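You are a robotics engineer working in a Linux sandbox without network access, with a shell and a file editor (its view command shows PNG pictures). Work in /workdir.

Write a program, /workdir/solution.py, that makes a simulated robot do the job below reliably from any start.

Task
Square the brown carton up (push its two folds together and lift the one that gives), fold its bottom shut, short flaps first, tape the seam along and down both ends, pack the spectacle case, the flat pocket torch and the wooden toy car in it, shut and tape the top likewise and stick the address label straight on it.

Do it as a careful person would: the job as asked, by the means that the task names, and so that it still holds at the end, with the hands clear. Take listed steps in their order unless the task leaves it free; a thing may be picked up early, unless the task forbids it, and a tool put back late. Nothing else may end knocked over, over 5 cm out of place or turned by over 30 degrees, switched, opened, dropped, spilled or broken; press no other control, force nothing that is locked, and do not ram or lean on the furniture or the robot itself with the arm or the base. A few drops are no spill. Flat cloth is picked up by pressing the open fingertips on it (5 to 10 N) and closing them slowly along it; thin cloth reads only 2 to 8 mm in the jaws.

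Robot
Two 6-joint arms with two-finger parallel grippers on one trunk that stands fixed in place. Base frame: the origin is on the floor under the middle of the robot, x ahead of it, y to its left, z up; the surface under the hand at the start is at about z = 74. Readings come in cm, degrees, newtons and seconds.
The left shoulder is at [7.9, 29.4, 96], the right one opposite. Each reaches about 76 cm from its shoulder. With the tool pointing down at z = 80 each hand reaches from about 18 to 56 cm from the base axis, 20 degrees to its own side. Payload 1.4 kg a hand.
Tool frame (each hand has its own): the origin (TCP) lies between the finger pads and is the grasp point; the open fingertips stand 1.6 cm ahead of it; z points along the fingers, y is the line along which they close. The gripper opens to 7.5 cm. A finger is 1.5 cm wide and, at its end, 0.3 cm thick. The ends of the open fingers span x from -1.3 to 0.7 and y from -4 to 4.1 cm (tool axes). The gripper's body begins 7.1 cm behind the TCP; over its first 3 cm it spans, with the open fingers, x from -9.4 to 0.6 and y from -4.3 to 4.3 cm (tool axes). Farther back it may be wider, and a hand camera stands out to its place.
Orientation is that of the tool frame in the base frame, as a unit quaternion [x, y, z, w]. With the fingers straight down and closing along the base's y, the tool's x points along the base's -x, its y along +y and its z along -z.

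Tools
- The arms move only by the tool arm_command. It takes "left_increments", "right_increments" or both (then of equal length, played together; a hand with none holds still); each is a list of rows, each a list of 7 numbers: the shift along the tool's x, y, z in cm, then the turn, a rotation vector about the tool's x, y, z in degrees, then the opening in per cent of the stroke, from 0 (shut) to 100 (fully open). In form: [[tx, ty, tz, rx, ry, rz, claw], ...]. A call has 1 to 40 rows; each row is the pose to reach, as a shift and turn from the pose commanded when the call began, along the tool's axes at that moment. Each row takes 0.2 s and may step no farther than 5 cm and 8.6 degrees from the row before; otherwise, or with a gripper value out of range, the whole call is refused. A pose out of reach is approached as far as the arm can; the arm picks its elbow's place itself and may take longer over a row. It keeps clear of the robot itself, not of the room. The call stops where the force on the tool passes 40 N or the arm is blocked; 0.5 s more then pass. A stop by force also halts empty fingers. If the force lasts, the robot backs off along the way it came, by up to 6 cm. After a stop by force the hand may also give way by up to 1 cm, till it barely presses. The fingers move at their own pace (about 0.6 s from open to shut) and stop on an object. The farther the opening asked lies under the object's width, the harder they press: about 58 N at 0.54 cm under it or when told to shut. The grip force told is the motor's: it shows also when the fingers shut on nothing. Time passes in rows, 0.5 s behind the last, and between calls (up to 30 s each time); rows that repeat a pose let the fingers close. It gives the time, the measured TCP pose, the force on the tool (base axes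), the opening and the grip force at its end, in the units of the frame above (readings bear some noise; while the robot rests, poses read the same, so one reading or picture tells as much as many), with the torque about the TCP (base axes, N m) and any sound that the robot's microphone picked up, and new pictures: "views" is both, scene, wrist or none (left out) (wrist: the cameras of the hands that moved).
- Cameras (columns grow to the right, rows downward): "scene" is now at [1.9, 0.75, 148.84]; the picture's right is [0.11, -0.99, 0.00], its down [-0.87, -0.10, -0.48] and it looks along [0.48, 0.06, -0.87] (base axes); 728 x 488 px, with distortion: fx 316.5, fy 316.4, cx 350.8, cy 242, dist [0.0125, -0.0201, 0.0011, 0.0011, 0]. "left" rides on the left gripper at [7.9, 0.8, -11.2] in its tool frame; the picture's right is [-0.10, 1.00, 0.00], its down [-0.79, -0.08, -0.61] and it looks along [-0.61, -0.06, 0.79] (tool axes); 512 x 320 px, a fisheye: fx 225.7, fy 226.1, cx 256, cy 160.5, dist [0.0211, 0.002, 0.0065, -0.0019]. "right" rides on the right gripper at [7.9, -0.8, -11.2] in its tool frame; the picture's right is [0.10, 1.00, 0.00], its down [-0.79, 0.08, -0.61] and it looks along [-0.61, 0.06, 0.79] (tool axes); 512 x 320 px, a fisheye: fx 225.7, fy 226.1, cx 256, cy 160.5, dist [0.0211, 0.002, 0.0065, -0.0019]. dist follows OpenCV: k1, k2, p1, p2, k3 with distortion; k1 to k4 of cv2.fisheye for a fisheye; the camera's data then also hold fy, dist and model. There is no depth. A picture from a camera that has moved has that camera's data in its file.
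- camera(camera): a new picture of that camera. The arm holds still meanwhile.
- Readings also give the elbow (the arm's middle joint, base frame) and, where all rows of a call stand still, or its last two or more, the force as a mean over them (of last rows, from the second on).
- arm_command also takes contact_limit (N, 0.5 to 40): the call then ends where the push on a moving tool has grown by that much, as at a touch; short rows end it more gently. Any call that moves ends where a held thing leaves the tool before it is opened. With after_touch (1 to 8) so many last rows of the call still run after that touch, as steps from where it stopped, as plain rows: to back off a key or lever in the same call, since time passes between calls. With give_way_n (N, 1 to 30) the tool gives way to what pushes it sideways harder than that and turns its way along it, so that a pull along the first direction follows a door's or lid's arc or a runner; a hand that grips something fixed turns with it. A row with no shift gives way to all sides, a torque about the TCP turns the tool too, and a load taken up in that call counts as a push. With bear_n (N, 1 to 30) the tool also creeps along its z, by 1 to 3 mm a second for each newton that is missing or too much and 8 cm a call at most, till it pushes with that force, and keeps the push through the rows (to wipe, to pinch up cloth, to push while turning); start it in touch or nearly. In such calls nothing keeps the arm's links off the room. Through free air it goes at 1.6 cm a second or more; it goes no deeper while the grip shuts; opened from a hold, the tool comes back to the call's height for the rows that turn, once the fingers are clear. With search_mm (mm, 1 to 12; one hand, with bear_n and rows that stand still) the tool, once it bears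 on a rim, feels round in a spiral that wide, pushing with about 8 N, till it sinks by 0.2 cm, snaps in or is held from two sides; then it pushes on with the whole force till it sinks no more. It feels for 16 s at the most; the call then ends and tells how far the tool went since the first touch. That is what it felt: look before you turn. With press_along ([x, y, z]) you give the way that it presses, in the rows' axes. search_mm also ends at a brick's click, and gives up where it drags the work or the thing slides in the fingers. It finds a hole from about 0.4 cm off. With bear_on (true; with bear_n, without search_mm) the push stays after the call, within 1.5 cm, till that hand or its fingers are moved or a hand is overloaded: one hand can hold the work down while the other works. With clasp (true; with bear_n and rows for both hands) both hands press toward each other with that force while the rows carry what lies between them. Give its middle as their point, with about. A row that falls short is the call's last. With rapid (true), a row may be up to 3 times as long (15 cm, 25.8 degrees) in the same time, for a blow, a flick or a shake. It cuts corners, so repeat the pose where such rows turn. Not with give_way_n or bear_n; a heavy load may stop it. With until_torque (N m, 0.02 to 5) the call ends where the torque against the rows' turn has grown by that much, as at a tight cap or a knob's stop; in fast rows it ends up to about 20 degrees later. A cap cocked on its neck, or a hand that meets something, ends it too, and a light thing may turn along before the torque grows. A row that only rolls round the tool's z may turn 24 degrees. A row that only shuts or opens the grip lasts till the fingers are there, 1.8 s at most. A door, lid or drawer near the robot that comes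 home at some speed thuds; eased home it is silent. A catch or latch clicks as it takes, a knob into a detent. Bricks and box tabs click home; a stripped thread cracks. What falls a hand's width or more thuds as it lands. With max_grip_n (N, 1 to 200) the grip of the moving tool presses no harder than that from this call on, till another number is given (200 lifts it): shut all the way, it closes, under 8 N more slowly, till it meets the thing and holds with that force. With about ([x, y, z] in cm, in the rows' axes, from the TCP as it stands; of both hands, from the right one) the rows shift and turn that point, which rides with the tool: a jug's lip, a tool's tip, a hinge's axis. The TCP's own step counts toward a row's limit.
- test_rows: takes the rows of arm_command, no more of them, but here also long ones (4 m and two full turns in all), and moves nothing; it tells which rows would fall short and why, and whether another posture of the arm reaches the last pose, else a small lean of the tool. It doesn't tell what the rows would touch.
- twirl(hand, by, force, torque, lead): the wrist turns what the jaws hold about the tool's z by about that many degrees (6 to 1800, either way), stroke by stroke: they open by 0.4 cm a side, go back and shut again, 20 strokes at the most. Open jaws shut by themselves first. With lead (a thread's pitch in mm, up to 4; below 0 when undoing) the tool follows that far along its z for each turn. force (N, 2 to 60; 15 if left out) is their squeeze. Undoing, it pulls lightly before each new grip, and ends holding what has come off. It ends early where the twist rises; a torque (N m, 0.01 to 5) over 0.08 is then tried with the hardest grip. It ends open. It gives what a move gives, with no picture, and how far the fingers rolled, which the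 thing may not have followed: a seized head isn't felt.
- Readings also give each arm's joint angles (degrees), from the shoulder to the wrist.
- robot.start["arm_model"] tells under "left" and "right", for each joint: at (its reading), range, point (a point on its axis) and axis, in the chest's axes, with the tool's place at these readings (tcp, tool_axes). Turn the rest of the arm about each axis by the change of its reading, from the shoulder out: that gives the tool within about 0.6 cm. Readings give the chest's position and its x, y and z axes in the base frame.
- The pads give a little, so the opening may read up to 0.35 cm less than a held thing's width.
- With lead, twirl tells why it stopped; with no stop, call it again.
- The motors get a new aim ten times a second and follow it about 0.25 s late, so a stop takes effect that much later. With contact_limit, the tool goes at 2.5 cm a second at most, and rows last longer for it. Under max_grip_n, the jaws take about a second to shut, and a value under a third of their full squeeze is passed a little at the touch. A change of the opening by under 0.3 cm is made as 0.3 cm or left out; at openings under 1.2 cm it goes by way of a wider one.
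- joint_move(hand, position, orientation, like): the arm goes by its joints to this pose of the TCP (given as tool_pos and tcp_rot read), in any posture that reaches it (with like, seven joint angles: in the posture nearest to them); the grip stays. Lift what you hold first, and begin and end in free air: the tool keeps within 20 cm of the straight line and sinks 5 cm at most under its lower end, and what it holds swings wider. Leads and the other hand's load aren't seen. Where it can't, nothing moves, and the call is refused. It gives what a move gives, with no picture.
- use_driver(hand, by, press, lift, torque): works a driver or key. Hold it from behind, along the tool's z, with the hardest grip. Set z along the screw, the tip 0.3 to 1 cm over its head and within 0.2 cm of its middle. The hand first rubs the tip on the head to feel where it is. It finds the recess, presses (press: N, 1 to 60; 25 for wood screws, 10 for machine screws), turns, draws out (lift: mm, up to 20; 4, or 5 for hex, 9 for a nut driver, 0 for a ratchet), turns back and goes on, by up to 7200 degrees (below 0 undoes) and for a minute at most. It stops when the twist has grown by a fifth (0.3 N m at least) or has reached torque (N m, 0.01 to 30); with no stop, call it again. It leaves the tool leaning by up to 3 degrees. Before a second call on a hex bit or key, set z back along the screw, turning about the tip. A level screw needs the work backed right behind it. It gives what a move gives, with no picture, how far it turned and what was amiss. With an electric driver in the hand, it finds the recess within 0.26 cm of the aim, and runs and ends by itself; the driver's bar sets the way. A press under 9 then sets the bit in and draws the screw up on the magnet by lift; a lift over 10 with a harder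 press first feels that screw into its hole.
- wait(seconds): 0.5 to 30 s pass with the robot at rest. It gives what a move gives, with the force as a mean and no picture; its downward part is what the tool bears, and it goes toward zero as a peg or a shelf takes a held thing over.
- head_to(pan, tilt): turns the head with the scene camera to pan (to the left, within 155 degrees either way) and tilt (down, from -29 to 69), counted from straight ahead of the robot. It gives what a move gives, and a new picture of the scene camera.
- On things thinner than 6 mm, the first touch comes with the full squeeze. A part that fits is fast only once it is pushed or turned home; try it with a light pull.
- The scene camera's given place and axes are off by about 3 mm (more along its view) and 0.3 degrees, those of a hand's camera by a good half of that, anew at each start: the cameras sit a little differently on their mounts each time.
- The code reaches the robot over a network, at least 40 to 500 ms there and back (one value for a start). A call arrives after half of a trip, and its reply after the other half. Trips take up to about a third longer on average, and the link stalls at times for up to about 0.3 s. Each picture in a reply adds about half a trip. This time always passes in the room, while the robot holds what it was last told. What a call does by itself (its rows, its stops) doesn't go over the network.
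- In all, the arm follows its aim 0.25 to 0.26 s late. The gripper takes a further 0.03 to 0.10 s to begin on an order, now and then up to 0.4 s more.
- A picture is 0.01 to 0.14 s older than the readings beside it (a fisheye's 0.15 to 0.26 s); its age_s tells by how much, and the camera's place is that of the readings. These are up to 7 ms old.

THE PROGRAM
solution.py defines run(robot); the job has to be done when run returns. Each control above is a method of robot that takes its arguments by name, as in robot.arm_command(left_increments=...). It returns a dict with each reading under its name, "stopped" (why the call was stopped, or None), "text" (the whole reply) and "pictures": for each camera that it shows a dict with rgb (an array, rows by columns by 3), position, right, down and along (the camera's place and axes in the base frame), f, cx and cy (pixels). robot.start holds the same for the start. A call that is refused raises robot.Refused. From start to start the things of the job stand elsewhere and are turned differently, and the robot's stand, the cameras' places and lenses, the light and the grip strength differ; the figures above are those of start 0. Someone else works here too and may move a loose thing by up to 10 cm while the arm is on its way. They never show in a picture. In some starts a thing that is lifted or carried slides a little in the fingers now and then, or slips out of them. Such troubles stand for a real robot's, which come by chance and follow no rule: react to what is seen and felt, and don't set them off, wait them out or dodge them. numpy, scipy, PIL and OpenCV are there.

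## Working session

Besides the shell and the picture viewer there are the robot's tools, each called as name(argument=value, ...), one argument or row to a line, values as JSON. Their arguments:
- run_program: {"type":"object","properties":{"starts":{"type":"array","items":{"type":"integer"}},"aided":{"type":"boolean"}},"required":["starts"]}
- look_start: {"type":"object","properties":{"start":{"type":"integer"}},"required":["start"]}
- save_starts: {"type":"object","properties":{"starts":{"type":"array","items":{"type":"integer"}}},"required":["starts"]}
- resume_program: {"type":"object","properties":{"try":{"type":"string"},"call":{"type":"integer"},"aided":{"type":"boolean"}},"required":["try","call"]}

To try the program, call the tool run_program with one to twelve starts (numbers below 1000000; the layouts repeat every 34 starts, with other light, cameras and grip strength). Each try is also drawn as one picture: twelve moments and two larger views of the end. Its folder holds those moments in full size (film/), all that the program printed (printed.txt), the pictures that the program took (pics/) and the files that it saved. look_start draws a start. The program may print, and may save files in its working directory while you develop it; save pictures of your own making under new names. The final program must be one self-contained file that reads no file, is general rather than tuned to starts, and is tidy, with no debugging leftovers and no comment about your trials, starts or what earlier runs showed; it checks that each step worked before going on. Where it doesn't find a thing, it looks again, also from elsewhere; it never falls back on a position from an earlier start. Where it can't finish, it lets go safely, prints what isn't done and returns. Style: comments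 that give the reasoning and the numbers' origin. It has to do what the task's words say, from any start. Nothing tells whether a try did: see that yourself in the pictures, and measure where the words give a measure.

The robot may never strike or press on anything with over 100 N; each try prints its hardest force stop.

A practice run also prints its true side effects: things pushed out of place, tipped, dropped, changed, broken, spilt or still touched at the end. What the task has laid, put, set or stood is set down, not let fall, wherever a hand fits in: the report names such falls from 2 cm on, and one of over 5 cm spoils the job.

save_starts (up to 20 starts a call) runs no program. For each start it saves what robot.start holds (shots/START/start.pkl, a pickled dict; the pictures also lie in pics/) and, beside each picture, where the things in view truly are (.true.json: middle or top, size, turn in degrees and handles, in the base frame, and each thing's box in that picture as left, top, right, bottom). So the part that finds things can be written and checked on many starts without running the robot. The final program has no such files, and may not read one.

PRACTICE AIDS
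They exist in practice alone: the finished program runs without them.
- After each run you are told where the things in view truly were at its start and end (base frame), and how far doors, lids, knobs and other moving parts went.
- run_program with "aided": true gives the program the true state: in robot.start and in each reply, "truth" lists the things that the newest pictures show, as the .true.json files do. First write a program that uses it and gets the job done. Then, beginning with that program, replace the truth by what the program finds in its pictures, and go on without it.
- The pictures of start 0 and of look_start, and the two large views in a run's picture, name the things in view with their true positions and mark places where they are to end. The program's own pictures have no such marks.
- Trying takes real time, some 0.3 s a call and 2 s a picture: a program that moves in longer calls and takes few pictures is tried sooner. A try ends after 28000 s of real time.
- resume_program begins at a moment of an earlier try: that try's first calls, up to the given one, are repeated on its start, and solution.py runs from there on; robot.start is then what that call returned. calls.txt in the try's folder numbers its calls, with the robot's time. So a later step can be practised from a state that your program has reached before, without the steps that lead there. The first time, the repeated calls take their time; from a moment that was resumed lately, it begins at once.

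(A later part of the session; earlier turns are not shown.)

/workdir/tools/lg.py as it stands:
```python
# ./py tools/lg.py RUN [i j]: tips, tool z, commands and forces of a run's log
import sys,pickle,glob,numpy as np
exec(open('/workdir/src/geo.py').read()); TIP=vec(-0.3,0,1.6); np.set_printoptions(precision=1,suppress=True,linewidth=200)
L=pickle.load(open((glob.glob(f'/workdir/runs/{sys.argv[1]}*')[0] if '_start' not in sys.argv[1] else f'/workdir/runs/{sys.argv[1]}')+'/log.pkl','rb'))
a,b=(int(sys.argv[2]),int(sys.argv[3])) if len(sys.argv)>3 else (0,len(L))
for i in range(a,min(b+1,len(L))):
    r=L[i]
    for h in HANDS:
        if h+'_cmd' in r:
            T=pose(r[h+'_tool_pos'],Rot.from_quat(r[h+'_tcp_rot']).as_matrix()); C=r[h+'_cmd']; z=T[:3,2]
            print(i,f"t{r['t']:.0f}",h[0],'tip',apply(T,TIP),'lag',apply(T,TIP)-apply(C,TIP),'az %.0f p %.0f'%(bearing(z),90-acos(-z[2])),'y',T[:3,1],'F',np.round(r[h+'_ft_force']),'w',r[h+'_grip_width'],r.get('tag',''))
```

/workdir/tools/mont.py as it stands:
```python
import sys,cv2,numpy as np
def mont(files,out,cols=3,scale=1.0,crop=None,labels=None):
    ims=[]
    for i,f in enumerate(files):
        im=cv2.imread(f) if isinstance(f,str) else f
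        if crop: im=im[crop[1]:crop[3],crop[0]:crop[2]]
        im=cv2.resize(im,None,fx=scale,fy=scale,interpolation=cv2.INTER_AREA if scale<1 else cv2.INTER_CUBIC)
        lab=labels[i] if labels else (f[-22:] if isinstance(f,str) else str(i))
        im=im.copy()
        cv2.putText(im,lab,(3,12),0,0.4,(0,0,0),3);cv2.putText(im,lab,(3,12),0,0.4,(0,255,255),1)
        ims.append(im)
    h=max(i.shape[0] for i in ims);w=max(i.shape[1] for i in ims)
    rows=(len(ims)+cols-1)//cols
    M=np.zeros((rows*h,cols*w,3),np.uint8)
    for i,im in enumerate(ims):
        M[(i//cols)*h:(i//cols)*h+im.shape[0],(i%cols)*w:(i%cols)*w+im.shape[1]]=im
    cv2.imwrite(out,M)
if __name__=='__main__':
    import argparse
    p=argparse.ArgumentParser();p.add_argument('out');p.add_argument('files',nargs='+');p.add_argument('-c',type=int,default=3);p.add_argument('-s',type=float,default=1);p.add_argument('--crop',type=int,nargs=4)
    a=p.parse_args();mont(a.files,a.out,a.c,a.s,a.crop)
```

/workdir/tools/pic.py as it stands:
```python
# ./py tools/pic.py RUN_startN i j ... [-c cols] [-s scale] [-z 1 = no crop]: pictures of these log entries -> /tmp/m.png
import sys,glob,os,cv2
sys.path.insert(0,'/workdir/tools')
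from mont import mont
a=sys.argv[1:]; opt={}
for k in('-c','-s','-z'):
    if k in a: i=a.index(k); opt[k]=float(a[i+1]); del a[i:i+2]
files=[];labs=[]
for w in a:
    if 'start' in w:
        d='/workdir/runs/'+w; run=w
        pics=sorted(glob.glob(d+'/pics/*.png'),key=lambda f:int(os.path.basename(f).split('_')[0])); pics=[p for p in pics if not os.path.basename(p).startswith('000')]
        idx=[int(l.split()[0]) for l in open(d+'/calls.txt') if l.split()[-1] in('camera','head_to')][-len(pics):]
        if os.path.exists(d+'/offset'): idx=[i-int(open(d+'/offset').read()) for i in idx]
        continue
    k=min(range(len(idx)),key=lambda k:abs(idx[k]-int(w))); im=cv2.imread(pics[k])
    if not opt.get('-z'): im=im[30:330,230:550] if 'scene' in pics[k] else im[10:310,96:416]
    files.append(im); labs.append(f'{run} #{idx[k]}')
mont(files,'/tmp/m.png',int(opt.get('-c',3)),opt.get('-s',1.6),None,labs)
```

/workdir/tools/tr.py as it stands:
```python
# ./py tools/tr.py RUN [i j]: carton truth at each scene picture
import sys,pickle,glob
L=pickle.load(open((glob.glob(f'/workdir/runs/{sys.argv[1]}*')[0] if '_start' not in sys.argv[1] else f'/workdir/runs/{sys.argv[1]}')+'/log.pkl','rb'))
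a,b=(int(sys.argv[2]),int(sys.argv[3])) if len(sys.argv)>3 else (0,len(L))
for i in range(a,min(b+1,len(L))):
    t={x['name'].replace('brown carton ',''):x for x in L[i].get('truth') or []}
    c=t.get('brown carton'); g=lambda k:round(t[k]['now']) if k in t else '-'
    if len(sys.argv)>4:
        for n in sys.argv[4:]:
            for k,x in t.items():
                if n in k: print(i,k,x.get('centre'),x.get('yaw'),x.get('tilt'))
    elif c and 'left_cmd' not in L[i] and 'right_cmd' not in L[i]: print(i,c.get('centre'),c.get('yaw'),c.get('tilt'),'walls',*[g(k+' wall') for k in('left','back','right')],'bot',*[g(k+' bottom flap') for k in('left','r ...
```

```bash
cd /workdir; sed -n 215,591p src/steps3.py
```

```text
        free = 2 if goal is flat else room(filled(KINDS["carton"].blocks(goal)), fixed)
        if free < max(0.3, best[0] + 0.7):
            continue
        cartons = carton_way(job, on_its_side(goal, SPRUNG), LOOSE)
        stand = stand_plan(job, cartons, LOOSE)
        for slide in (False, True)[:1 + (goal is not flat)]:
            score, ways = min(free - 0.7, stand.score + 0.5), [("left", stand.way)]
            for stages in [opening(goal, goal), sliding(flat, goal)] if slide else [opening(flat, goal)]:
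                if score > best[0]:
                    plan = folds_plan(job, stages, LOOSE)
                    score, ways = min(score, plan.score + 1 - 0.6 * slide), ways + list((plan.way or {}).items())
            if score > best[0]:
                best = (score, goal, slide, cartons, ways)
            if best[0] > 0.8:
                break
        if best[0] > 0.8:
            break
    if best[1] is None:
        raise Failed("found no place to open the carton")
    _, goal, slide, cartons, ways = best
    swept = [KINDS["carton"].blocks(T) for T in slide_way(flat, goal)] + [carton.blocks() for carton in cartons]
    job.reserve(np.vstack([*map(filled, swept), *(b for hand, way in ways for b in job.shapes(hand, way, 0))]))
    return goal, slide


def has_opened(job):
    """Looks whether the carton is a lying tube or still flat."""
    flat = job.places["carton"]
    if job.see_carton(on_its_side(flat, 25), shear=23) and job.carton.shear > 18:
        return True
    job.put("carton", flat)
    job.search("carton")
    return False


def square_up(job):
    """If the carton stays flat, the right hand meets its fold higher next time and squeezes harder. If it slides over the
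    fold, it meets it lower. The two steps differ, so that no height comes twice."""
    height, harder, planned_for = 1.1, 1.1, None
    for _ in range(16):
        if planned_for is None or differ(job.places["carton"], planned_for, 1, 3):
            planned_for, (goal, slide) = job.places["carton"], choose_places(job)
        if make_room(job):
            continue
        try:
            if slide:
                slide_carton(job, goal)
            else:
                open_carton(job, goal, height, harder)
                height, harder = height + 0.11, min(1.3, harder + 0.1)
        except Missed:
            job.search("carton", *LOOSE)
            continue
        except Stopped:
            height = max(0.7, height - 0.15)
        leave_folds(job, job.places["carton"])
        if has_opened(job):
            return job.reserve()
    raise Failed("the carton did not open")


def see_again(job, shear=0):
    if not job.see_carton(job.carton, shear):
        raise Failed("lost sight of the carton")
    return job.carton


def still_there(job, shear=0):
    before = job.carton
    return not differ(see_again(job, shear).T, before.T, 1.5, 5)


def again_if_missed(step):
    """Repeats a step if the carton turns out to be elsewhere before the hand has done anything to it."""
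    def repeated(job, *args):
        for _ in range(4):
            try:
                return step(job, *args)
            except Missed:
                pass
        return step(job, *args)
    return repeated


def arrive(job, hand, opening, way, shear=0):
    """Brings a hand to the beginning of a way. The last centimetres are in line with it, as far as there is room, for the
    fingers' wide sides hang lower than their ends."""
    job.opening[hand] = opening
    back = unit(way[0][:3, 3] - way[1][:3, 3])
    rate = partial(job.rate, hand, opening=opening, skip=["carton"], work=[job.walls], mates=[job.body(other(hand))])
    leads = [shifted(way[0], by * back) for by in (6, 4.5, 3, 1.5, 0)]
    job.travel(hand, next(T for T in leads if rate([T]) >= min(1.5, rate(leads[-1:]))))
    job.move(hand, way[0], step=2)
    if not still_there(job, shear):
        raise Missed("the carton does not stay in place")


def grasp_flap(job, hand, opening, way, shear=0):
    arrive(job, hand, opening, way, shear)
    job.move(hand, *[job.ahead(hand, T) for T in way[1:]], step=1.5)
    job.jaws(hand, 0)
    if not job.pinching(hand):
        job.missed.append(way[-1])
        job.jaws(hand, opening)
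        job.move(hand, *way[-2::-1])
        see_again(job, shear)
        raise Missed("cannot get hold of a flap")
    job.missed.clear()


def pinch(along, slant, flip, reach=5.8):
    """The hand on a flap, in the flap's frame. With a slant of 90 it comes along the crease."""
    return pose([along, 0, reach], frame(vec(sin(slant), 0, -cos(slant)), y=flip * Y))


def at_bench(job, carton, shear):
    """The carton on the bench. However it is sheared, its far wall is in the same place."""
    carton = carton.but(T=job.bench, shear=shear)
    return carton.moved((job.bench[:3, 1] - carton.across) * WIDTH / 2).resting()


def carton_way(job, start, skip=()):
    """Poses of the carton from lying to standing on the bench, on the way that keeps farthest from other things."""
    goal = at_bench(job, start, start.shear)
    yaw = wrap(bearing(goal.seam) - bearing(start.seam))
    upright = pose(start.middle, goal.moved(yaw=-yaw).T[:3, :3])

    def way(lift, late_shift, late_turn):
        found = []
        for t in np.linspace(0, 1, 9):
            carton = start.but(T=blend(start.T, upright, min(1, 1.15 * t)))
            carton = carton.moved((goal.middle - start.middle) * t ** late_shift, yaw * t ** late_turn)
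            found.append(carton.resting(lift * min(1, 5 * t, 4 * (1 - t))))
        return found

    best = (-99, None)
    for choice in itertools.product((3, 5.5), (0.6, 1, 2), (0.6, 1, 2)):
        cartons = way(*choice)
        free = room(np.vstack([filled(c.blocks()) for c in cartons[1:-1]]), job.others("carton", *skip) + TRUNK)
        best = max(best, (free, cartons), key=lambda entry: entry[0])
        if free > 1.5:
            break
    return best[1]


def stand_plan(job, cartons, skip=()):
    """The flap bends outward as far as the hand must point down to take it, and keeps a third of that bend. For packing,
    that is room for the wrist.

    The lower finger keeps a centimetre more from the short flap beside it: rising under that, it would shear the tube flat.
    """
    start = cartons[0]

    def way(bend, along, slant, reach):
        grip = pinch(along, slant, -1, reach)
        held = [c.hinge(1, -bend * max(0.35, 1 - i / 3)) @ grip for i, c in enumerate(cartons)]
        level = pose((start.hinge(1, 0) @ grip)[:3, 3], held[0][:3, :3])
        return [shifted(level, (10.8 - reach) * start.axis), level, held[0]] + held

    beside = [Block(start.hinge(2) @ pose(FLAP / 2 * Z), (WIDTH, CARD + 2, FLAP + 2))]
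    work = [start.blocks() + beside] * 2 + [start.blocks(held=1) + beside] * 2 + [c.blocks(held=1) for c in cartons[1:]]
    return job.choose("left", way, [range(5, 36, 10), range(1, 8), range(-75, -29, 5), (6.2, 7)], work=work,
                      opening=[OPEN, OPEN, 4] + [1] * len(cartons), skip=["carton", *skip], enough=2.0,
                      cost=lambda bend, along, slant, reach: 0.02 * (bend if start.lower else 25 - min(bend, 25))
                      + 0.08 * max(0, bend - 25) + 0.03 * along + reach - 6.2)


@again_if_missed
def stand_up(job):
    """Takes the lying carton by its upper long flap and stands it on the bench. The left hand keeps hold."""
    if job.carton.axis[2] > 0.5:
        return
    cartons = carton_way(job, job.carton)
    plan = feasible(stand_plan(job, cartons), "stand the carton up")
    grasp_flap(job, "left", OPEN, plan.way[:3], 6 * (job.carton.lower is not None))
    try:
        job.move("left", *plan.way[4:], step=1.5, turn=4, hold=1)
    except Stopped:
        # It has come to lie or to stand somewhere on its way.
        job.blocks["carton"] += cartons[-1].hull()
        job.jaws("left", 3.5)
        job.back_off("left")
        job.park(*HANDS)
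        if not any(job.see_carton(c, 15) for c in (cartons[0], cartons[-1], cartons[-1].moved(yaw=-25), cartons[0].moved(yaw=25))):
            raise Failed("lost sight of the carton")
        raise Missed("the carton slips out of the fingers")
    # If the pinch is nearer to the flap's edge than meant, the hand now bears on the carton.
    job.move("left", shifted(job.aim["left"], max(0, (job.at("left") - job.aim["left"])[2, 3]) * Z))
    job.put_carton(cartons[-1].folded(1, -0.35 * plan.choice[0]))


LONG_FLAP = {"left": 1, "right": 3}  # the far one and the near one
SPREAD = -38  # a long flap that is bent out so far springs back to about -17 degrees


def off_flap(job, hand, k):
    """Opens a pinch and leaves over the flap's edge."""
    job.jaws(hand, 3.5)
    job.move(hand, shifted(job.aim[hand], 5.5 * job.carton.hinge(k)[:3, 2]))


@again_if_missed
def take_long_flap(job, hand, cartons):
    """A hand takes its long flap from above, on its own half, with a grip that it can keep through these poses of the
    carton. If the other hand holds its flap, it is taken to go along."""
    k, mate, cartons = LONG_FLAP[hand], other(hand), [job.carton] * 2 + cartons
    mates = job.pinching(mate) and job.shapes(mate, holding(job, mate, cartons))

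    def way(*choice):
        held = [c.hinge(k) @ pinch(*choice) for c in cartons]
        return [shifted(held[0], 5 * Z)] + held[1:]

    plan = feasible(job.choose(hand, way, [(4, 6, 8), range(-75, 46, 15), (1, -1)], skip=["carton"], enough=2.0, mates=mates,
                               opening=[OPEN] * 2 + [2] * (len(cartons) - 2), work=[c.blocks() for c in cartons],
                               cost=lambda along, slant, flip: 0.1 * (8 - along) + 0.01 * abs(slant + 15)), "take a long flap")
    grasp_flap(job, hand, OPEN, plan.way[:2])


def holding(job, hand, cartons, k=None):
    """The poses of a hand that keeps its pinch on a long flap through these poses of the carton."""
    k = k or LONG_FLAP[hand]
    return [carton.hinge(k) @ inv(job.carton.hinge(k)) @ job.aim[hand] for carton in cartons]


def take_both_flaps(job, cartons):
    """The left hand keeps the pinch that it has, if that will do."""
    if job.pinching("left") and job.rate("left", holding(job, "left", cartons), 1, ["carton"]) < 0:
        take_long_flap(job, "right", cartons[:0])
        off_flap(job, "left", 1)
    for hand in HANDS:
        if not job.pinching(hand):
            take_long_flap(job, hand, cartons)


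def lead_by_flaps(job, cartons, **options):
    job.glide(**{hand: holding(job, hand, cartons) for hand in HANDS}, step=1, **options)
    job.put_carton(cartons[-1])


def off_both_flaps(job):
    for hand, k in LONG_FLAP.items():
        off_flap(job, hand, k)
    job.park("left")


def steer(job, hand):
    """Slides the held carton back to the bench: each pinch turns it by the few degrees that the hand is off."""
    seen = see_again(job)
    goal = at_bench(job, seen, seen.shear)
    job.move(hand, goal.T @ inv(seen.T) @ job.aim[hand], step=1, turn=3)
    job.put_carton(goal)


def on_wall(carton, out, point, pitch, inward, roll):
    """The closed finger ends at that point of the wall that faces out. With inward at 90 degrees they would be square to it."""
    along = np.abs(cross(Z, out))
    R = frame(cos(inward) * (cos(pitch) * along - sin(pitch) * Z) - sin(inward) * out, x=-out) @ rot(Z, roll)
    return carton.T @ tip_at(point + out * (vec(LENGTH, WIDTH, 0) / 2 + 0.9), R)


def squeezing(hand, T, push):
    return loaded(hand, T, (push, apply(T, TIP)))


def choose_clasp(job, way, rolls, cost, **rating):
    return job.choose_both(way, [range(0, 91, 15), (25, 30, 35, 45, 55, 65, 75), rolls], cost=cost, opening=0, enough=2.0, **rating)


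def carry_clasped(job, ways, force):
    """Takes the carton between the finger ends along ways that begin and end clear of it. Tells whether it was still there.

    A stiff hand's push changes by all its size within the error of its place, so the squeeze is put right by its reading.
    """
    def inward(hand, i):
        return unit(apply(ways[other(hand)][i], TIP) - apply(ways[hand][i], TIP))

    def command(hand, i, push, nearer):
        return shifted(squeezing(hand, ways[hand][i], push * inward(hand, i)), nearer * inward(hand, i))

    def squeeze(*stages, hold=0):
        job.glide(**{h: [command(h, *stage) for stage in stages] for h in HANDS}, step=0.7, hold=hold)
        return -np.mean([job.force(h) @ inward(h, 1) for h in HANDS])

    for hand in HANDS:
        job.opening[hand] = 0
        job.travel(hand, ways[hand][0])
    if not still_there(job):
        return False
    give = np.mean([inward(h, 1) @ (apply(command(h, 1, force, 0), TIP) - apply(ways[h][1], TIP)) for h in HANDS]) / force
    free, nearer, last = squeeze((1, 0, -1.3), hold=2), 0.0, len(ways["left"]) - 2
    for _ in range(5):
        lacking = force + free - squeeze((1, force, nearer), hold=2)
        if TRACE: print("   clasp %.1f lacking %.1f nearer %.1f give %.2f" % (free, lacking, nearer, give))
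        if lacking < force / 4:
            break
        nearer += np.clip(give * lacking, 0.25, 0.7)
    squeeze(*[(i, force, nearer) for i in range(2, last + 1)], (last, 0, 0))
    job.glide(**{hand: ways[hand][-1:] for hand in HANDS}, step=1.2)
    return True


def slide_plan(job, aim):
    """The hands take the carton by its ends, or by its long walls where it heads too far forward for that."""
    levels = [c.but(T=pose(c.middle, frame(Z, x=c.seam))) for c in (job.carton, aim)]

    def way(right, hand, *slope):
        out = OUTWARD[hand] * right
        T, there = [on_wall(level, out, 0 * Z, *slope) for level in levels]
        there = tip_at(apply(there, TIP), T[:3, :3])
        before, after = [3 * level.T[:3, :3] @ out for level in levels]
        return [shifted(T, before), T, there, shifted(there, after + 2 * Z)]

    best = Plan(-99.0, None, None)
    for right in (X, -Y) if aim.axis[2] > 0.5 else (X,):
        if best.score < 0:
            plan = choose_clasp(job, partial(way, right), (0, 90, -90, 180), lambda pitch, inward, roll: 0.01 * (75 - inward),
                                work=[job.carton.blocks()] * 2 + [aim.blocks()] * 2, skip=["carton"])
            best = max(best, plan, key=lambda entry: entry.score)
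    return best


def slide_to(job, place, shift, turn):
    """Slides the carton between two finger ends, unless it is within so many centimetres and degrees of the place.

    Where the hands cannot go all the way, a part of it brings the carton to where they can. It lines up with where the
    finger ends truly are, so a further try aims off by as much as the last one missed.
    """
    goal = aim = job.carton.but(T=place).resting()
    for _ in range(5):
        if not differ(job.carton.T, goal.T, shift, turn):
            return
        for share in (1, 0.6, 0.3):
            plan = slide_plan(job, aim.but(T=blend(job.carton.T, aim.T, share)))
            if plan.score > -1.5:
                break
        else:
            return
        if carry_clasped(job, plan.way, 9):
            job.put_carton(goal.but(T=blend(job.carton.T, goal.T, share)))
            missed = wrap(bearing(job.carton.seam) - bearing(see_again(job).seam))
            aim = aim.moved(yaw=np.clip(missed, -8, 8) * (share == 1))


def set_square(job):
    """Shears the tube to square by its two long flaps: as far past it as it goes first, since the creases keep only two
    thirds of a bend."""
    job.carton = job.carton.but(shear=job.carton.shear + 10)
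    carton = see_again(job, 20)
    if not job.pinching("left"):
        take_long_flap(job, "left", [at_bench(job, carton, shear) for shear in (carton.shear, 90, 133)])
    if differ(carton.T, at_bench(job, carton, carton.shear).T, 2, 6):
        steer(job, "left")
        carton = see_again(job, 10)

    def stages(*shears):
        return [at_bench(job, carton, shear).moved(0.6 * Z - 5 * max(0, -cos(shear)) * job.bench[:3, 0]) for shear in shears]

    take_long_flap(job, "right", stages(carton.shear, 90, 133))
    lead_by_flaps(job, stages(*np.linspace(carton.shear, 133, 9)))
    job.call("wait", seconds=10)
    lead_by_flaps(job, stages(*range(120, 89, -10)) + [at_bench(job, carton, 90).folded(1, 0)], hold=2)
    off_both_flaps(job)
    if abs(see_again(job, 10).shear - 90) > 12:
        raise Failed("the carton does not stay square")


def spread_long_flaps(job):
    """Bends both long flaps outward, which makes room for the wrist's motor in packing. Pulled apart, they keep the
    carton from tipping."""
    def spread(share):
        return at_bench(job, job.carton, 90).folded(1, share * SPREAD).folded(3, share * SPREAD)

    take_both_flaps(job, [spread(0), spread(1)])
    lead_by_flaps(job, [spread(0.3), spread(0.65), spread(1)], turn=5, hold=8)
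    lead_by_flaps(job, [spread(0.45)], turn=5)
    off_both_flaps(job)
    see_again(job)
```

```bash
cd /workdir; cat runs/083_start110/printed.txt | cut -c1-190 | head -60
```

```text
== survey #3 t8 cpu1
== moved flat pocket torch #20 t38 cpu3
   seen [ 51.5 -22.4  80.3] -93 48 moved [-0.4  2.2] err [-0.1 -0.3 -0. ] 0 true shear [48.4] tilt 0
== square_up #52 t91 cpu4
   seen [ 51.4 -22.5  80.3] -93 48 moved [-0.1 -0.1] err [-0.2 -0.4 -0. ] 0 true shear [47.2] tilt 0
== stand_up #60 t121 cpu5
   seen [ 43.9 -17.7  87. ] -61 51 moved [-0.9 -0.3] err [-1.7  1.9 -1.5] -6 true shear [55.2] tilt 96
   seen [ 44.9 -17.4  87. ] -60 51 moved [1.  0.3] err [-0.8  0.4 -1.4] -5 true shear [49.4] tilt 96
   seen [ 45.8 -16.4  87. ] -60 51 moved [0.9 1. ] err [-0.3  0.  -1.4] -6 true shear [43.8] tilt 97
  plan -0.3 take a long flap (8, 15, 1) r work1/ball4@4=0.0
#71 t136 r [ 43.1 -21.9 103. ] e [1.3 0.2 0.1] 3 F [-2. -0. -2.] w 7.49  right hand out of reach, approached as far as the arm can: row 1 (row 1: joint 4 at its end (1 is at the shoulder); s
#72 t137 r [ 42.6 -22.  102.7] e [ 0.9  0.1 -0.2] 3 F [2. 0. 1.] w 7.49  right hand out of reach, approached as far as the arm can: row 1 (row 1: joint 4 at its end (1 is at the shoulder); s
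#73 t138 r [ 42.6 -22.  102.7] e [ 0.8  0.1 -0.2] 2 F [-1. -0. -1.] w 7.49  right hand out of reach, approached as far as the arm can: row 1 (row 1: joint 4 at its end (1 is at the shoulder)
   seen [ 45.1 -14.3  87. ] -56 51 moved [-0.7  2. ] err [-1.6 -0.4 -1.4] -2 true shear [36.6] tilt 98
  plan -0.3 take a long flap (8, 15, 1) r work1/ball4@4=0.0
#77 t143 r [ 42.4 -21.7 102.6] e [ 0.9 -1.4 -0.3] 4 F [2. 0. 0.] w 7.49  right hand out of reach, approached as far as the arm can: row 1 (row 1: joint 4 at its end (1 is at the shoulder); s
#78 t144 r [ 41.9 -21.3 102.4] e [ 0.4 -0.9 -0.5] 3 F [2. 0. 1.] w 7.49  right hand out of reach, approached as far as the arm can: row 1 (row 1: joint 4 at its end (1 is at the shoulder); s
#79 t145 r [ 41.8 -21.2 102.4] e [ 0.3 -0.9 -0.5] 3 F [ 2. -0.  0.] w 7.49  right hand out of reach, approached as far as the arm can: row 1 (row 1: joint 4 at its end (1 is at the shoulder)
#80 t146 r [ 41.9 -20.9 102.5] e [ 0.4 -0.6 -0.4] 2 F [-3. -1. -2.] w 7.49  right hand out of reach, approached as far as the arm can: row 1 (row 1: joint 4 at its end (1 is at the shoulder)
   seen [ 44.8 -14.1  87. ] -56 51 moved [-0.3  0.2] err [-1.9 -0.3 -1.4] -2 true shear [36.5] tilt 98
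#87 t157 r [ 41.2 -20.2 101.8] e [-0.3  0.1 -1.1] 1 F [-4. -2. -3.] w 7.44  right hand out of reach, approached as far as the arm can: row 2 (row 2: joint 4 at its end (1 is at the shoulder)
   seen [ 44.4 -14.9  87. ] -57 51 moved [-0.4 -0.8] err [-2.1 -0.1 -2. ] -3 true shear [38.5] tilt 101
  plan -0.3 take a long flap (6, 15, 1) r q3=87@0=0.2
#91 t164 r [ 40.3 -20.  102. ] e [ 0.7 -0.8 -0.9] 1 F [-2. -1. -2.] w 7.46  right hand out of reach, approached as far as the arm can: row 1 (row 1: joint 4 at its end (1 is at the shoulder)
#92 t165 r [ 40.  -19.6 102.3] e [ 0.4 -0.4 -0.6] 1 F [-3. -2. -3.] w 7.46  right hand out of reach, approached as far as the arm can: row 1 (row 1: joint 4 at its end (1 is at the shoulder)
#93 t166 r [ 40.  -19.5 102.3] e [ 0.4 -0.3 -0.6] 1 F [ 0. -1. -2.] w 7.46  right hand out of reach, approached as far as the arm can: row 1 (row 1: joint 4 at its end (1 is at the shoulder)
   seen [ 45.6 -15.3  87. ] -60 51 moved [ 1.2 -0.4] err [-0.8 -0.1 -1.5] -5 true shear [39.2] tilt 99
#98 t173 r [ 39.5 -19.1 102.1] e [-0.1  0.  -0.8] 0 F [-3.  0. -2.] w 7.46  right hand out of reach, approached as far as the arm can: row 3 (row 3: joint 4 at its end (1 is at the shoulder)
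   seen [ 45.4 -15.9  87. ] -61 51 moved [-0.2 -0.6] err [-0.8  0.1 -2. ] -7 true shear [41.5] tilt 101
  plan -0.8 take a long flap (8, 15, 1) r work1/ball4@4=0.0
#100 t175 r [ 40.  -19.9 102.3] e [-1.2  1.7 -0.6] 3 F [-4. -0. -2.] w 7.46  right hand out of reach, approached as far as the arm can: row 1 (row 1: joint 4 at its end (1 is at the shoulder
#101 t176 r [ 40.4 -20.5 102.3] e [-0.9  1.1 -0.6] 2 F [-3. -1. -2.] w 7.46  right hand out of reach, approached as far as the arm can: row 1 (row 1: joint 4 at its end (1 is at the shoulder
#102 t176 r [ 40.5 -20.8 102.3] e [-0.7  0.8 -0.6] 2 F [-2.  0.  0.] w 7.46  right hand out of reach, approached as far as the arm can: row 1 (row 1: joint 4 at its end (1 is at the shoulder
Trouble: the right arm does not get through
   at #102  ['form_carton:2979', 'set_square:2066', 'take_long_flap:1924', 'grasp_flap:1807', 'arrive:1800', 'travel:696']
   seen [ 43.2 -19.   87. ] -56 39 moved [-2.2 -3. ] err [-0.1  0.2 -0. ] -1 true shear [] tilt 90
== take_stock #110 t192 cpu13
== stand_up #110 t192 cpu13
   seen [ 43.4 -19.1  87. ] -56 39 moved [ 0.2 -0.2] err [ 0.1  0.1 -0. ] -1 true shear [] tilt 90
   seen [ 43.1 -18.9  87. ] -56 39 moved [-0.3  0.2] err [-0.2  0.3 -0. ] -1 true shear [43.0] tilt 90
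   carton not seen
Trouble: lost sight of the carton
   at #124  ['form_carton:2979', 'set_square:2058', 'take_long_flap:1924', 'grasp_flap:1814', 'see_again:1772']
   seen [ 43.2 -20.8  87. ] -44 46 moved [ 0.1 -1.8] err [-0.5  0.1 -0. ] 0 true shear [] tilt 90
== take_stock #128 t231 cpu19
== stand_up #128 t231 cpu19
   seen [ 43.2 -20.8  87. ] -44 46 moved [0. 0.] err [-0.4  0.1 -0. ] 0 true shear [] tilt 90
   seen [ 43.3 -20.8  87. ] -44 46 moved [ 0.1 -0. ] err [-0.3  0.  -0. ] 0 true shear [48.2] tilt 90
   seen [ 45.3 -21.3  87. ] -29 46 moved [ 2.  -0.5] err [ 0.1 -0.1 -0. ] 1 true shear [47.6] tilt 90
   seen [ 45.4 -21.3  87. ] -29 46 moved [ 0.1 -0. ] err [ 0.2 -0.1 -0. ] 1 true shear [47.6] tilt 90
   seen [ 47. -21.  87.] -15 46 moved [1.6 0.3] err [ 0.3 -0.1 -0. ] 1 true shear [45.7] tilt 90
   seen [ 47.  -20.9  87. ] -15 46 moved [-0.   0.1] err [ 0.3 -0.  -0. ] 1 true shear [45.7] tilt 90
   seen [ 48.3 -20.6  87. ] -2 46 moved [1.3 0.3] err [-0.1 -0.2 -0. ] -2 true shear [44.0] tilt 90
  plan -0.7 take a long flap (6, -60, -1) l work7/ball23@4=-0.1
   seen [ 48.3 -20.6  87. ] -2 46 moved [-0. -0.] err [-0.1 -0.3 -0. ] -2 true shear [44.0] tilt 90
   seen [ 48.9 -19.9  87. ] 6 46 moved [0.6 0.7] err [-0.  -0.3 -0. ] -2 true shear [43.5] tilt 90
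  plan -2.0 take a long flap (4, -75, -1) l work4/ball29@1=-1.0
   seen [ 48.8 -19.6  87. ] 7 46 moved [-0.1  0.3] err [-0.  -0.2 -0. ] -1 true shear [43.5] tilt 90
   seen [ 49.8 -20.2  87. ] 16 46 moved [ 1.1 -0.6] err [ 0.2 -0.7 -0. ] -3 true shear [40.5] tilt 90
Trouble: cannot get hold of a flap
```

```bash
cd /workdir; ./py tools/tr.py 083_start110 50 76 carton | cut -c1-200; ./py tools/lg.py 083_start110 52 76 | cut -c1-200
```

```text
50 brown carton [51.8, -16.8, 74.2] -93.0 0
51 brown carton [51.8, -16.8, 74.2] -93.0 0
52 brown carton [51.8, -16.8, 74.2] -93.0 0
53 brown carton [51.8, -16.8, 74.2] -93.0 0
54 brown carton [51.8, -16.8, 74.2] -93.0 0
55 brown carton [51.8, -16.8, 74.2] -93.0 0
56 brown carton [51.8, -16.8, 74.2] -93.0 0
57 brown carton [51.8, -16.8, 74.2] -93.0 0
58 brown carton [51.0, -13.5, 77.1] -96.0 14
59 brown carton [37.7, -18.4, 88.5] -55.0 96
60 brown carton [37.6, -18.3, 88.5] -55.0 96
61 brown carton [37.6, -18.3, 88.5] -55.0 96
62 brown carton [37.7, -16.7, 88.4] -55.0 96
63 brown carton [37.7, -16.6, 88.4] -55.0 96
64 brown carton [37.7, -16.6, 88.4] -55.0 96
65 brown carton [38.5, -13.3, 88.1] -55.0 96
66 brown carton [38.0, -15.3, 88.2] -55.0 96
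67 brown carton [38.4, -13.9, 88.3] -54.0 97
68 brown carton [38.1, -15.2, 88.4] -54.0 97
69 brown carton [38.1, -15.2, 88.4] -54.0 97
70 brown carton [38.7, -13.5, 88.6] -53.0 99
71 brown carton [38.7, -13.4, 88.6] -53.0 99
72 brown carton [38.7, -13.2, 88.4] -54.0 98
73 brown carton [38.7, -13.3, 88.4] -54.0 98
74 brown carton [38.7, -13.3, 88.4] -54.0 98
75 brown carton [38.6, -13.3, 88.4] -54.0 98
76 brown carton [38.6, -13.3, 88.4] -54.0 98
53 t95 r tip [  9.8 -54.4 102.2] lag [ 0.4  0.  -0.1] az -81 p 80 y [1.  0.1 0. ] F [ 1. -1.  0.] w 0.0 
54 t104 l tip [ 35.8 -23.5  86.3] lag [-0.2  0.   0. ] az -66 p 13 y [ 0.4 -0.   0.9] F [-1.  1.  1.] w 7.49 
55 t105 l tip [ 35.8 -23.5  86.3] lag [-0.2  0.   0. ] az -66 p 13 y [ 0.4 -0.   0.9] F [-1.  1.  2.] w 7.49 
57 t107 l tip [ 41.4 -23.7  88.8] lag [-0.1  0.  -0.1] az -65 p 12 y [ 0.4 -0.   0.9] F [ 0.  0. -1.] w 7.49 
58 t113 l tip [ 41.6 -23.9  89.5] lag [ 0.1 -0.1  0.7] az -65 p 10 y [ 0.4 -0.   0.9] F [ 0. -0.  0.] w 0.36 
59 t120 l tip [ 51.7 -15.3  98.1] lag [-0.  -0.1  0.5] az -62 p 29 y [ 0.8  0.5 -0.1] F [ 2. -1.  6.] w 0.34 
60 t121 l tip [ 51.6 -15.2  98.1] lag [-0.1 -0.   0. ] az -62 p 29 y [ 0.8  0.5 -0.2] F [-2.  2. -2.] w 0.34 stand_up
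62 t126 r tip [ 40.2 -24.4 101.8] lag [-0.2 -0.   0.1] az -60 p 60 y [ 0.9  0.5 -0. ] F [-1.  0.  1.] w 7.49 
63 t127 r tip [ 40.2 -24.4 101.8] lag [-0.2 -0.   0.1] az -60 p 60 y [ 0.9  0.5 -0. ] F [-1. -1.  0.] w 7.49 
65 t128 r tip [ 40.2 -24.4  96.5] lag [-0.3 -0.1 -0. ] az -62 p 60 y [ 0.9  0.5 -0. ] F [1. 0. 2.] w 7.49 
66 t130 r tip [ 40.3 -24.3  96.5] lag [-0.2 -0.  -0. ] az -61 p 60 y [ 0.9  0.5 -0. ] F [-0. -1.  1.] w 0.0 
67 t132 r tip [ 40.2 -24.4  96.5] lag [-0.3 -0.1 -0.1] az -62 p 60 y [ 0.9  0.5 -0. ] F [-1. -1.  0.] w 7.49 
68 t133 r tip [ 40.5 -24.5 101.7] lag [ 0.2 -0.1  0. ] az -60 p 60 y [0.9 0.5 0. ] F [-2. -1. -1.] w 7.49 
70 t135 r tip [ 43.5 -22.5 101.6] lag [1.4 0.3 0.1] az -49 p 73 y [0.9 0.5 0.1] F [-3. -1. -2.] w 7.49 
71 t136 r tip [ 43.5 -22.5 101.5] lag [1.4 0.2 0.1] az -49 p 74 y [0.9 0.5 0.1] F [-2. -0. -2.] w 7.49 
72 t137 r tip [ 43.1 -22.6 101.2] lag [ 0.9  0.1 -0.2] az -51 p 74 y [0.9 0.5 0. ] F [2. 0. 1.] w 7.49 
73 t138 r tip [ 43.  -22.6 101.2] lag [ 0.9  0.1 -0.2] az -52 p 74 y [0.9 0.5 0. ] F [-1. -0. -1.] w 7.49 
```

```bash
cd /workdir; cat src/arms.py
```

```text
# ---------------------------------------------------------------- moving
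class Failed(Exception):
    """A step did not work and the job cannot go on."""


class Stopped(Failed):
    """A move ended early, for the hand met something."""


class Slipped(Stopped):
    """A move ended early, for the hand lost what it held."""


class Missed(Failed):
    """A thing was not where the hand went for it."""


def differ(A, B, shift, turn):
    """Whether two poses are more than so many centimetres or degrees apart."""
    return max(np.divide(gap(A, B), (shift, turn))) > 1


def other(hand):
    return HANDS[hand == "left"]


def tip_at(p, R):
    """The tool pose that has the finger ends at p."""
    return pose(p - R @ TIP, R)


def pointing(p, pitch, azimuth, roll=0):
    """Finger ends at p, pointing down by pitch. With no roll the jaws are level and the camera is below."""
    z = heading(azimuth) * cos(pitch) - Z * sin(pitch)
    return tip_at(p, frame(z, y=heading(azimuth + 90)) @ rot(Z, roll))


def drawn_back(T, by):
    return T @ pose([0, 0, -by])


def outward(hand, T):
    """The level way from an arm's shoulder to a pose."""
    return unit((T[:3, 3] - BASE[hand]) * vec(1, 1, 0))


def steps(A, B, step, turn):
    d, a = gap(A, B)
    return max(1, int(np.ceil(max(d / step, a / turn) - 1e-6)))


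Plan = namedtuple("Plan", "score choice way")


def strictly(free):
    """A lack of room counts fourfold where the robot itself would stop short."""
    return min(free, 4 * free)


def feasible(plan, what, least=-3.0):
    """The balls round the hand are generous, so a plan may cut into them a little."""
    if plan.score < least:
        raise Failed("found no way to " + what)
    return plan


class Arms:
    """Turns poses in the base frame into rows, and keeps track of what was commanded."""

    def __init__(self, robot):
        self.robot, self.heard = robot, []
        self.note(robot.start)
        self.aim = {h: self.at(h) for h in HANDS}
        self.opening = {h: self.width(h) for h in HANDS}
        self.load = {h: np.zeros((0, 4)) for h in HANDS}  # balls round a held thing, in the tool frame
        self.blocks, self.walls = {}, []  # what stands in the room, by name, and the carton's own walls and flaps
        self.missed = []  # poses in which the jaws have just failed to get hold
        self.random = np.random.default_rng(0)

    def note(self, reply):
        if "left_tool_pos" in reply:
            self.now = reply
        self.heard += reply.get("text", "").partition("heard:")[2].split("\n")[0].replace(",", " ").split()
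        return reply

    def call(self, name, **args):
        try:
            return self.note(getattr(self.robot, name)(**args))
        except self.robot.Refused as refusal:
            raise Failed("the robot refused a call: %s" % refusal) from refusal

    def at(self, hand):
        return pose(self.now[hand + "_tool_pos"], Rot.from_quat(self.now[hand + "_tcp_rot"]).as_matrix())

    def tip(self, hand):
        return apply(self.at(hand), TIP)

    def lag(self, hand):
        return self.tip(hand) - apply(self.aim[hand], TIP)

    def width(self, hand):
        return self.now[hand + "_grip_width"]

    def force(self, hand):
        return vec(*self.now[hand + "_ft_force"])

    def play(self, paths, **options):
        """One row for each pose."""
        count = max(map(len, paths.values()))
        paths = {h: p + p[-1:] * (count - len(p)) for h, p in paths.items()}
        for i in range(0, count, 40):
            for h, path in paths.items():
                moves = [inv(self.aim[h]) @ T for T in path[i:i + 40]]
                claw = float(np.clip(self.opening[h] / 0.075, 0, 100))
                options[h + "_increments"] = [[*M[:3, 3].tolist(), *rotvec(M[:3, :3]).tolist(), claw] for M in moves]
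            reply = self.call("arm_command", **options)
            for h, path in paths.items():
                short = reply["stopped"] or h + " hand out of reach" in reply["text"]
                self.aim[h] = self.at(h) if short else path[i:i + 40][-1]
            slipped = "left the tool" in str(reply["stopped"])
            if slipped and all(self.opening[h] > 2 for h in paths):
                # Jaws that are not shut have only brushed something.
                row = i + int(re.search(r"row (\d+)", reply["stopped"])[1]) - 1
                return self.glide(**{h: path[row:] for h, path in paths.items()})
            if reply["stopped"]:
                raise (Slipped if slipped else Stopped)("a move was %s" % reply["stopped"])

    def glide(self, left=(), right=(), step=2.5, turn=7, hold=0, **options):
        """Straight moves through the given poses, both hands in step."""
        ways = {h: list(w) for h, w in zip(HANDS, (left, right)) if len(w)}
        paths, last = {h: [] for h in ways}, dict(self.aim)
        for i in range(max(map(len, ways.values()))):
            goals = {h: w[min(i, len(w) - 1)] for h, w in ways.items()}
            n = max(steps(last[h], T, step, turn) for h, T in goals.items())
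            for h, T in goals.items():
                paths[h] += [blend(last[h], T, (k + 1) / n) for k in range(n)]
            last = goals
        self.play({h: p + p[-1:] * hold for h, p in paths.items()}, **options)

    def move(self, hand, *way, **options):
        self.glide(**{hand: way}, **options)

    def jaws(self, hand, opening, **options):
        self.opening[hand] = opening
        self.play({hand: [self.aim[hand]] * 3}, **options)

    def ahead(self, hand, T):
        """The command that brings the hand to T if it lags as it does now."""
        return T @ inv(self.at(hand)) @ self.aim[hand]

    def settle(self, goals, within=0.25, axes=(1, 1, 1), turn=False):
        """Makes up for the soft joints' lag till the readings are at the goals. Gives the lag by hand."""
        if turn:
            self.glide(**{h: [self.ahead(h, T)] for h, T in goals.items()})
        for _ in range(2):
            errors = {h: (T[:3, 3] - self.at(h)[:3, 3]) * axes for h, T in goals.items()}
            if max(np.linalg.norm(e) for e in errors.values()) < within:
                break
            self.glide(**{h: [shifted(self.aim[h], np.clip(e, -1.5, 1.5))] for h, e in errors.items()})
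        return {h: self.aim[h][:3, 3] - T[:3, 3] for h, T in goals.items()}

    def feel(self, hands, way, force=5.0, step=0.3, farthest=3.0):
        """Edges the hands on till each meets something. Gives where their finger ends then read.

        The hands must have come that way already, so that the joints' friction is in the first reading. Steps are
        short since an upright hand is as stiff as 30 N a centimetre.
        """
        before = {h: self.force(h) @ way for h in hands}
        going = list(hands)
        for _ in range(int(farthest / step)):
            self.glide(**{h: [shifted(self.aim[h], step * way)] for h in going})
            going = [h for h in going if before[h] - self.force(h) @ way < force]
            if not going:
                break
        return {h: self.tip(h) for h in hands}

    def press(self, hand, T, force):
        """Pushes with the finger ends at T, and puts the push right by its reading. Along the fingers the hand is so stiff
        that an error of a few millimetres would drive them into the card."""
        goal, free, push = self.ahead(hand, T), self.force(hand), 0.6 * force
        # The command for a push lies centimetres to the side, so the hand has to touch first.
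        self.move(hand, goal, step=1)
        for _ in range(3):
            self.move(hand, loaded(hand, goal, (push, apply(T, TIP))), step=1, hold=2)
            if (self.tip(hand) - apply(T, TIP)) @ unit(force) > 1.5:
                raise Stopped("there is nothing to press on")
            push = push + 0.8 * (force + self.force(hand) - free)

    def body(self, hand):
        """Balls round an arm where it is now."""
        return self.shape(hand, solve(hand, self.at(hand))[0])

    def shape(self, hand, q, opening=None):
        """Balls round an arm and what it holds."""
        b = balls(hand, q, self.opening[hand] if opening is None else opening)
        load = self.load[hand]
        if len(load):
            b = np.vstack([np.column_stack([apply(chain(hand, q)[0], load[:, :3]), load[:, 3]]), b])
        return b

    def shapes(self, hand, way, opening=None):
        return [self.shape(hand, solve(hand, T)[0], w) for T, w in zip(way, np.broadcast_to(opening, len(way)))]

    def clearances(self, hand, q, mate):
        """The room between an arm and each thing that it could run into."""
        b = self.shape(hand, q)
        return vec(*[room(b, blocks) for blocks in (*self.blocks.values(), self.walls)],
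                   (b[:, 2] - b[:, 3]).min() - TABLE, own_room(hand, b), between(b, mate))

    def route(self, hand, goal, keep=3.0):
        """Joint angles along a free way to a pose: straight if possible, else by two random trees."""
        mate = self.body(other(hand))
        ends = [np.clip(solve(hand, T)[0], Q_LO + 0.5, Q_HI - 0.5) for T in (self.aim[hand], goal)]
        tight = [self.clearances(hand, q, mate) for q in ends]
        places = [chain(hand, q)[0][:3, 3] for q in ends]

        def free(q):
            # Less room has to do close to an end that has less itself.
            p = chain(hand, q)[0][:3, 3]
            need = np.minimum(*[c - 1 / keep + 0.09 * keep * np.linalg.norm(p - e) for c, e in zip(tight, places)])
            return all(self.clearances(hand, q, mate) > np.minimum(keep, need))

        def joined(a, b):
            n = int(np.abs((b - a) * vec(1, 1, 0.8, 0.5, 0.5, 0.4)).max() / 2) + 1
            return all(free(a + (b - a) * k / n) for k in sorted(range(1, n + 1), key=lambda k: -(k & -k)))

        if joined(*ends):
            return ends
        trees = [[(q, None)] for q in ends]
        for tree, T in zip(trees, (self.aim[hand], goal)):
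            # From a tight spot, the way out is mostly upward or backward.
            for q, margin in (solve(hand, shifted(drawn_back(T, back), up * Z)) for back in (0, 6) for up in (5, 14)):
                if margin > 0 and joined(tree[0][0], q):
                    tree.append((q, tree[0]))
        lo = np.maximum(np.minimum(*ends) - 50, vec(-100, -60, -70, -80, -75, -112))
        hi = np.minimum(np.maximum(*ends) + 50, vec(100, 80, 80, 84, 75, 112))
        for k in range(int(1200 / keep)):
            mine, theirs = trees[k % 2], trees[1 - k % 2]
            target = theirs[k // 2][0] if k < 2 * len(theirs) and k < 10 else self.random.uniform(lo, hi)
            near = min(mine, key=lambda node: np.linalg.norm(node[0] - target))
            q = near[0] + (target - near[0]) * min(1, 35 / np.linalg.norm(target - near[0]))
            if not joined(near[0], q):
                continue
            mine.append((q, near))
            meet = min(theirs, key=lambda node: np.linalg.norm(node[0] - q))
            if joined(q, meet[0]):
                halves = [[], []]
                for half, node in zip(halves, (mine[-1], meet) if k % 2 == 0 else (meet, mine[-1])):
                    while node:
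                        half.append(node[0])
                        node = node[1]
                way = halves[0][::-1] + halves[1]
                for _ in range(40):
                    i, j = sorted(self.random.choice(len(way) - 1, 2))
                    a, b = (way[n] + (way[n + 1] - way[n]) * self.random.uniform() for n in (i, j))
                    if i < j and joined(a, b):
                        way[i + 1:j + 1] = [a, b]
                return way
        if keep > 1:
            return self.route(hand, goal, keep / 2)
        raise Failed("found no free way for the %s arm" % hand)

    def travel(self, hand, goal, pace=1.0):
        """A move through free air, round whatever is known to stand there."""
        for _ in range(3):
            rows = self.rows_to(hand, goal, pace)
            self.play({hand: rows})
            # No friction or load drags a hand this far. If nothing holds it back, the robot has cut an earlier move short,
            # and its aim is not the one noted here.
            shift, turn, force = (4.5, 13, 12) if len(self.load[hand]) else (1.1, 5, 7)
            if not differ(self.at(hand), goal, shift, turn):
                return
            if np.linalg.norm(self.force(hand)) > force:
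                self.move(hand, *rows[:-6:-1])
                raise Stopped("the %s hand has met something on its way" % hand)
            self.aim[hand] = self.at(hand)
        raise Failed("the %s arm does not get through" % hand)

    def rows_to(self, hand, goal, pace):
        """At full pace a row is 4 cm or 8 degrees. The arm then trails by 5 cm and cuts corners, so it slows down where it
        has less room than that."""
        way, mate = self.route(hand, goal), self.body(other(hand))
        angles = np.vstack([np.linspace(a, b, int(np.abs(b - a).max() * 1.5) + 2)[1:] for a, b in zip(way, way[1:])])
        fine = [chain(hand, q)[0] for q in angles[:-1]] + [goal]
        paces = np.repeat([np.clip(self.clearances(hand, q, mate).min() / 5, 0.45, pace) for q in angles[::5]], 5)
        rows, last = [], self.aim[hand]
        for T, after, limits in zip(fine, fine[1:] + [None], np.outer(paces, (4, 8))):
            if after is None or steps(last, after, *limits) > 1:
                n = steps(last, T, *limits)
                rows += [blend(last, T, (k + 1) / n) for k in range(n)]
                last = T
        return rows

    def rate(self, hand, way, opening=None, skip=(), work=None, mates=None, floor=-99.0):
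        """The least room along a way, in cm; 5 degrees to a joint's limit count as 1 cm.

        For each pose, opening may give the jaws' width, work the blocks that the finger ends work on,
        and mates the other arm's balls.
        """
        blocks = [k for name, ks in self.blocks.items() if name not in skip for k in ks]
        solved, held = [], len(self.load[hand])
        worst = 99.0 if all(differ(T, bad, 1.5, 10) for T in way for bad in self.missed) else -0.5
        for T in way:
            q, margin = solve(hand, T)
            worst = min(worst, strictly(margin / 5))
            if worst <= floor:
                return worst
            solved.append(q)
        for i, (q, width) in enumerate(zip(solved, np.broadcast_to(opening, len(way)))):
            b = self.shape(hand, q, width)
            # The finger ends are meant to touch; what lies behind them may come close, if it must.
            rest = np.delete(b[held:], FINGER_ENDS, 0)
            near = min(room(rest, work[i] if work else ()), (rest[:, 2] - rest[:, 3]).min() - TABLE)
            worst = min(worst, room(b, blocks), strictly(own_room(hand, b)), 2.5 * near)
            if mates:
                worst = min(worst, strictly(between(b, mates[i])))
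            if worst <= floor:
                break
        return worst

    def choose(self, hand, make, choices, cost=None, enough=3.0, **rating):
        """Of the ways that make() gives for the choices (if any), the one with the most room, less its cost."""
        best = Plan(-99.0, None, None)
        priced = [(cost(*choice) if cost else 0, choice) for choice in itertools.product(*choices)]
        for price, choice in sorted(priced, key=lambda entry: entry[0]):
            way = make(*choice) if enough - price > best.score else None
            if way:
                score = min(enough, self.rate(hand, way, floor=best.score + price, **rating)) - price
                if score > best.score:
                    best = Plan(score, choice, way)
        return best

    def choose_both(self, make, choices, **options):
        """Ways that the two hands can go at the same time; choices and ways are given by hand."""
        alone = {h: self.choose(h, partial(make, h), choices, **options) for h in HANDS}
        best = Plan(-99.0, None, None)
        if min(plan.score for plan in alone.values()) <= best.score:
            return best
        for first in HANDS:
            score, choice, way = alone[first]
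            second = other(first)
            mates = self.shapes(first, way, options.get("opening"))
            mate = self.choose(second, partial(make, second), choices, mates=mates, **options)
            if min(score, mate.score) > best.score:
                best = Plan(min(score, mate.score), {first: choice, second: mate.choice}, {first: way, second: mate.way})
            if best.score >= min(plan.score for plan in alone.values()):
                break
        return best
```

```bash
cd /workdir; ./py tools/lg.py 083_start110 110 140 | cut -c1-150; ./py tools/tr.py 083_start110 112 140 carton | awk '{k=$0; sub(/^[0-9]+ /,"",k); if(k!=p) print; p=k}'; ./py tools/pic.py 083_start110 60 64 114 119 -c 2 -s 1
```

```text
112 t203 l tip [ 50.2 -18.9 102.4] lag [0.  0.2 0.1] az -59 p 30 y [ 0.8  0.6 -0.1] F [-3.  3. -2.] w 7.49 
113 t204 l tip [ 50.2 -18.9 102.4] lag [-0.   0.2  0.1] az -59 p 30 y [ 0.8  0.6 -0.1] F [-2.  1. -0.] w 7.49 
115 t206 l tip [ 50.3 -19.4  98.1] lag [ 0.2 -0.1  0.8] az -59 p 28 y [ 0.8  0.5 -0.1] F [ 0. -1.  6.] w 7.49 
116 t208 l tip [ 50.2 -19.5  98. ] lag [ 0.  -0.2  0.7] az -59 p 28 y [ 0.8  0.5 -0.1] F [-2.  0.  1.] w 3.35 
117 t209 l tip [ 50.2 -19.5  97.9] lag [ 0.  -0.2  0.7] az -59 p 28 y [ 0.8  0.5 -0.1] F [-2.  0.  1.] w 7.49 
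118 t210 l tip [ 50.1 -19.2 102.5] lag [-0.1 -0.1  0.2] az -59 p 29 y [ 0.8  0.6 -0.1] F [-3.  4. -1.] w 7.49 
125 t223 l tip [ 47.6 -15.  106.5] lag [ 0.   0.1 -0.1] az -59 p 30 y [ 0.8  0.6 -0.1] F [ 3. -2.  2.] w 7.49 
126 t230 l tip [  9.5  54.5 102.3] lag [ 0.   0.2 -0. ] az 80 p 80 y [-1.   0.1 -0. ] F [-0.  1.  1.] w 7.49 
130 t241 l tip [ 49.8 -18.1 103.8] lag [ 0.   0.3 -0.1] az -47 p 30 y [ 0.7  0.7 -0.1] F [-3.  3. -1.] w 7.49 
131 t242 l tip [ 49.8 -18.2 102. ] lag [ 0.   0.1 -0.4] az -47 p 31 y [ 0.7  0.7 -0.1] F [ 3. -4.  0.] w 7.49 
133 t244 l tip [ 49.8 -18.5  98.1] lag [0.  0.  0.4] az -47 p 29 y [ 0.7  0.7 -0.1] F [ 2. -2.  3.] w 7.49 
134 t245 l tip [ 49.8 -18.6  98.1] lag [ 0.  -0.1  0.4] az -47 p 28 y [ 0.7  0.7 -0.1] F [ 1. -2.  4.] w 3.35 
135 t247 l tip [ 49.8 -18.5  98.1] lag [ 0.  -0.1  0.4] az -47 p 28 y [ 0.7  0.7 -0.1] F [ 1. -2.  4.] w 7.49 
136 t248 l tip [ 49.8 -18.4 102.6] lag [ 0.  -0.1  0.3] az -47 p 29 y [ 0.7  0.7 -0.1] F [-4.  3. -1.] w 7.49 
138 t250 l tip [ 51.1 -17.1 102.6] lag [-0.   0.1  0.3] az -32 p 29 y [ 0.5  0.9 -0.1] F [1. 0. 2.] w 7.49 
139 t251 l tip [ 51.1 -17.1 102.6] lag [-0.   0.1  0.3] az -32 p 29 y [ 0.5  0.9 -0.1] F [ 0. -0.  1.] w 7.49 
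112 brown carton [35.5, -17.0, 87.1] -55.0 90
115 brown carton [35.6, -17.1, 87.1] -55.0 90
116 brown carton [35.7, -21.1, 87.3] -44.0 91
117 brown carton [35.5, -21.3, 87.1] -44.0 90
133 brown carton [35.5, -21.4, 87.1] -44.0 90
134 brown carton [37.4, -23.7, 87.1] -30.0 90
135 brown carton [37.5, -23.7, 87.1] -30.0 90
```

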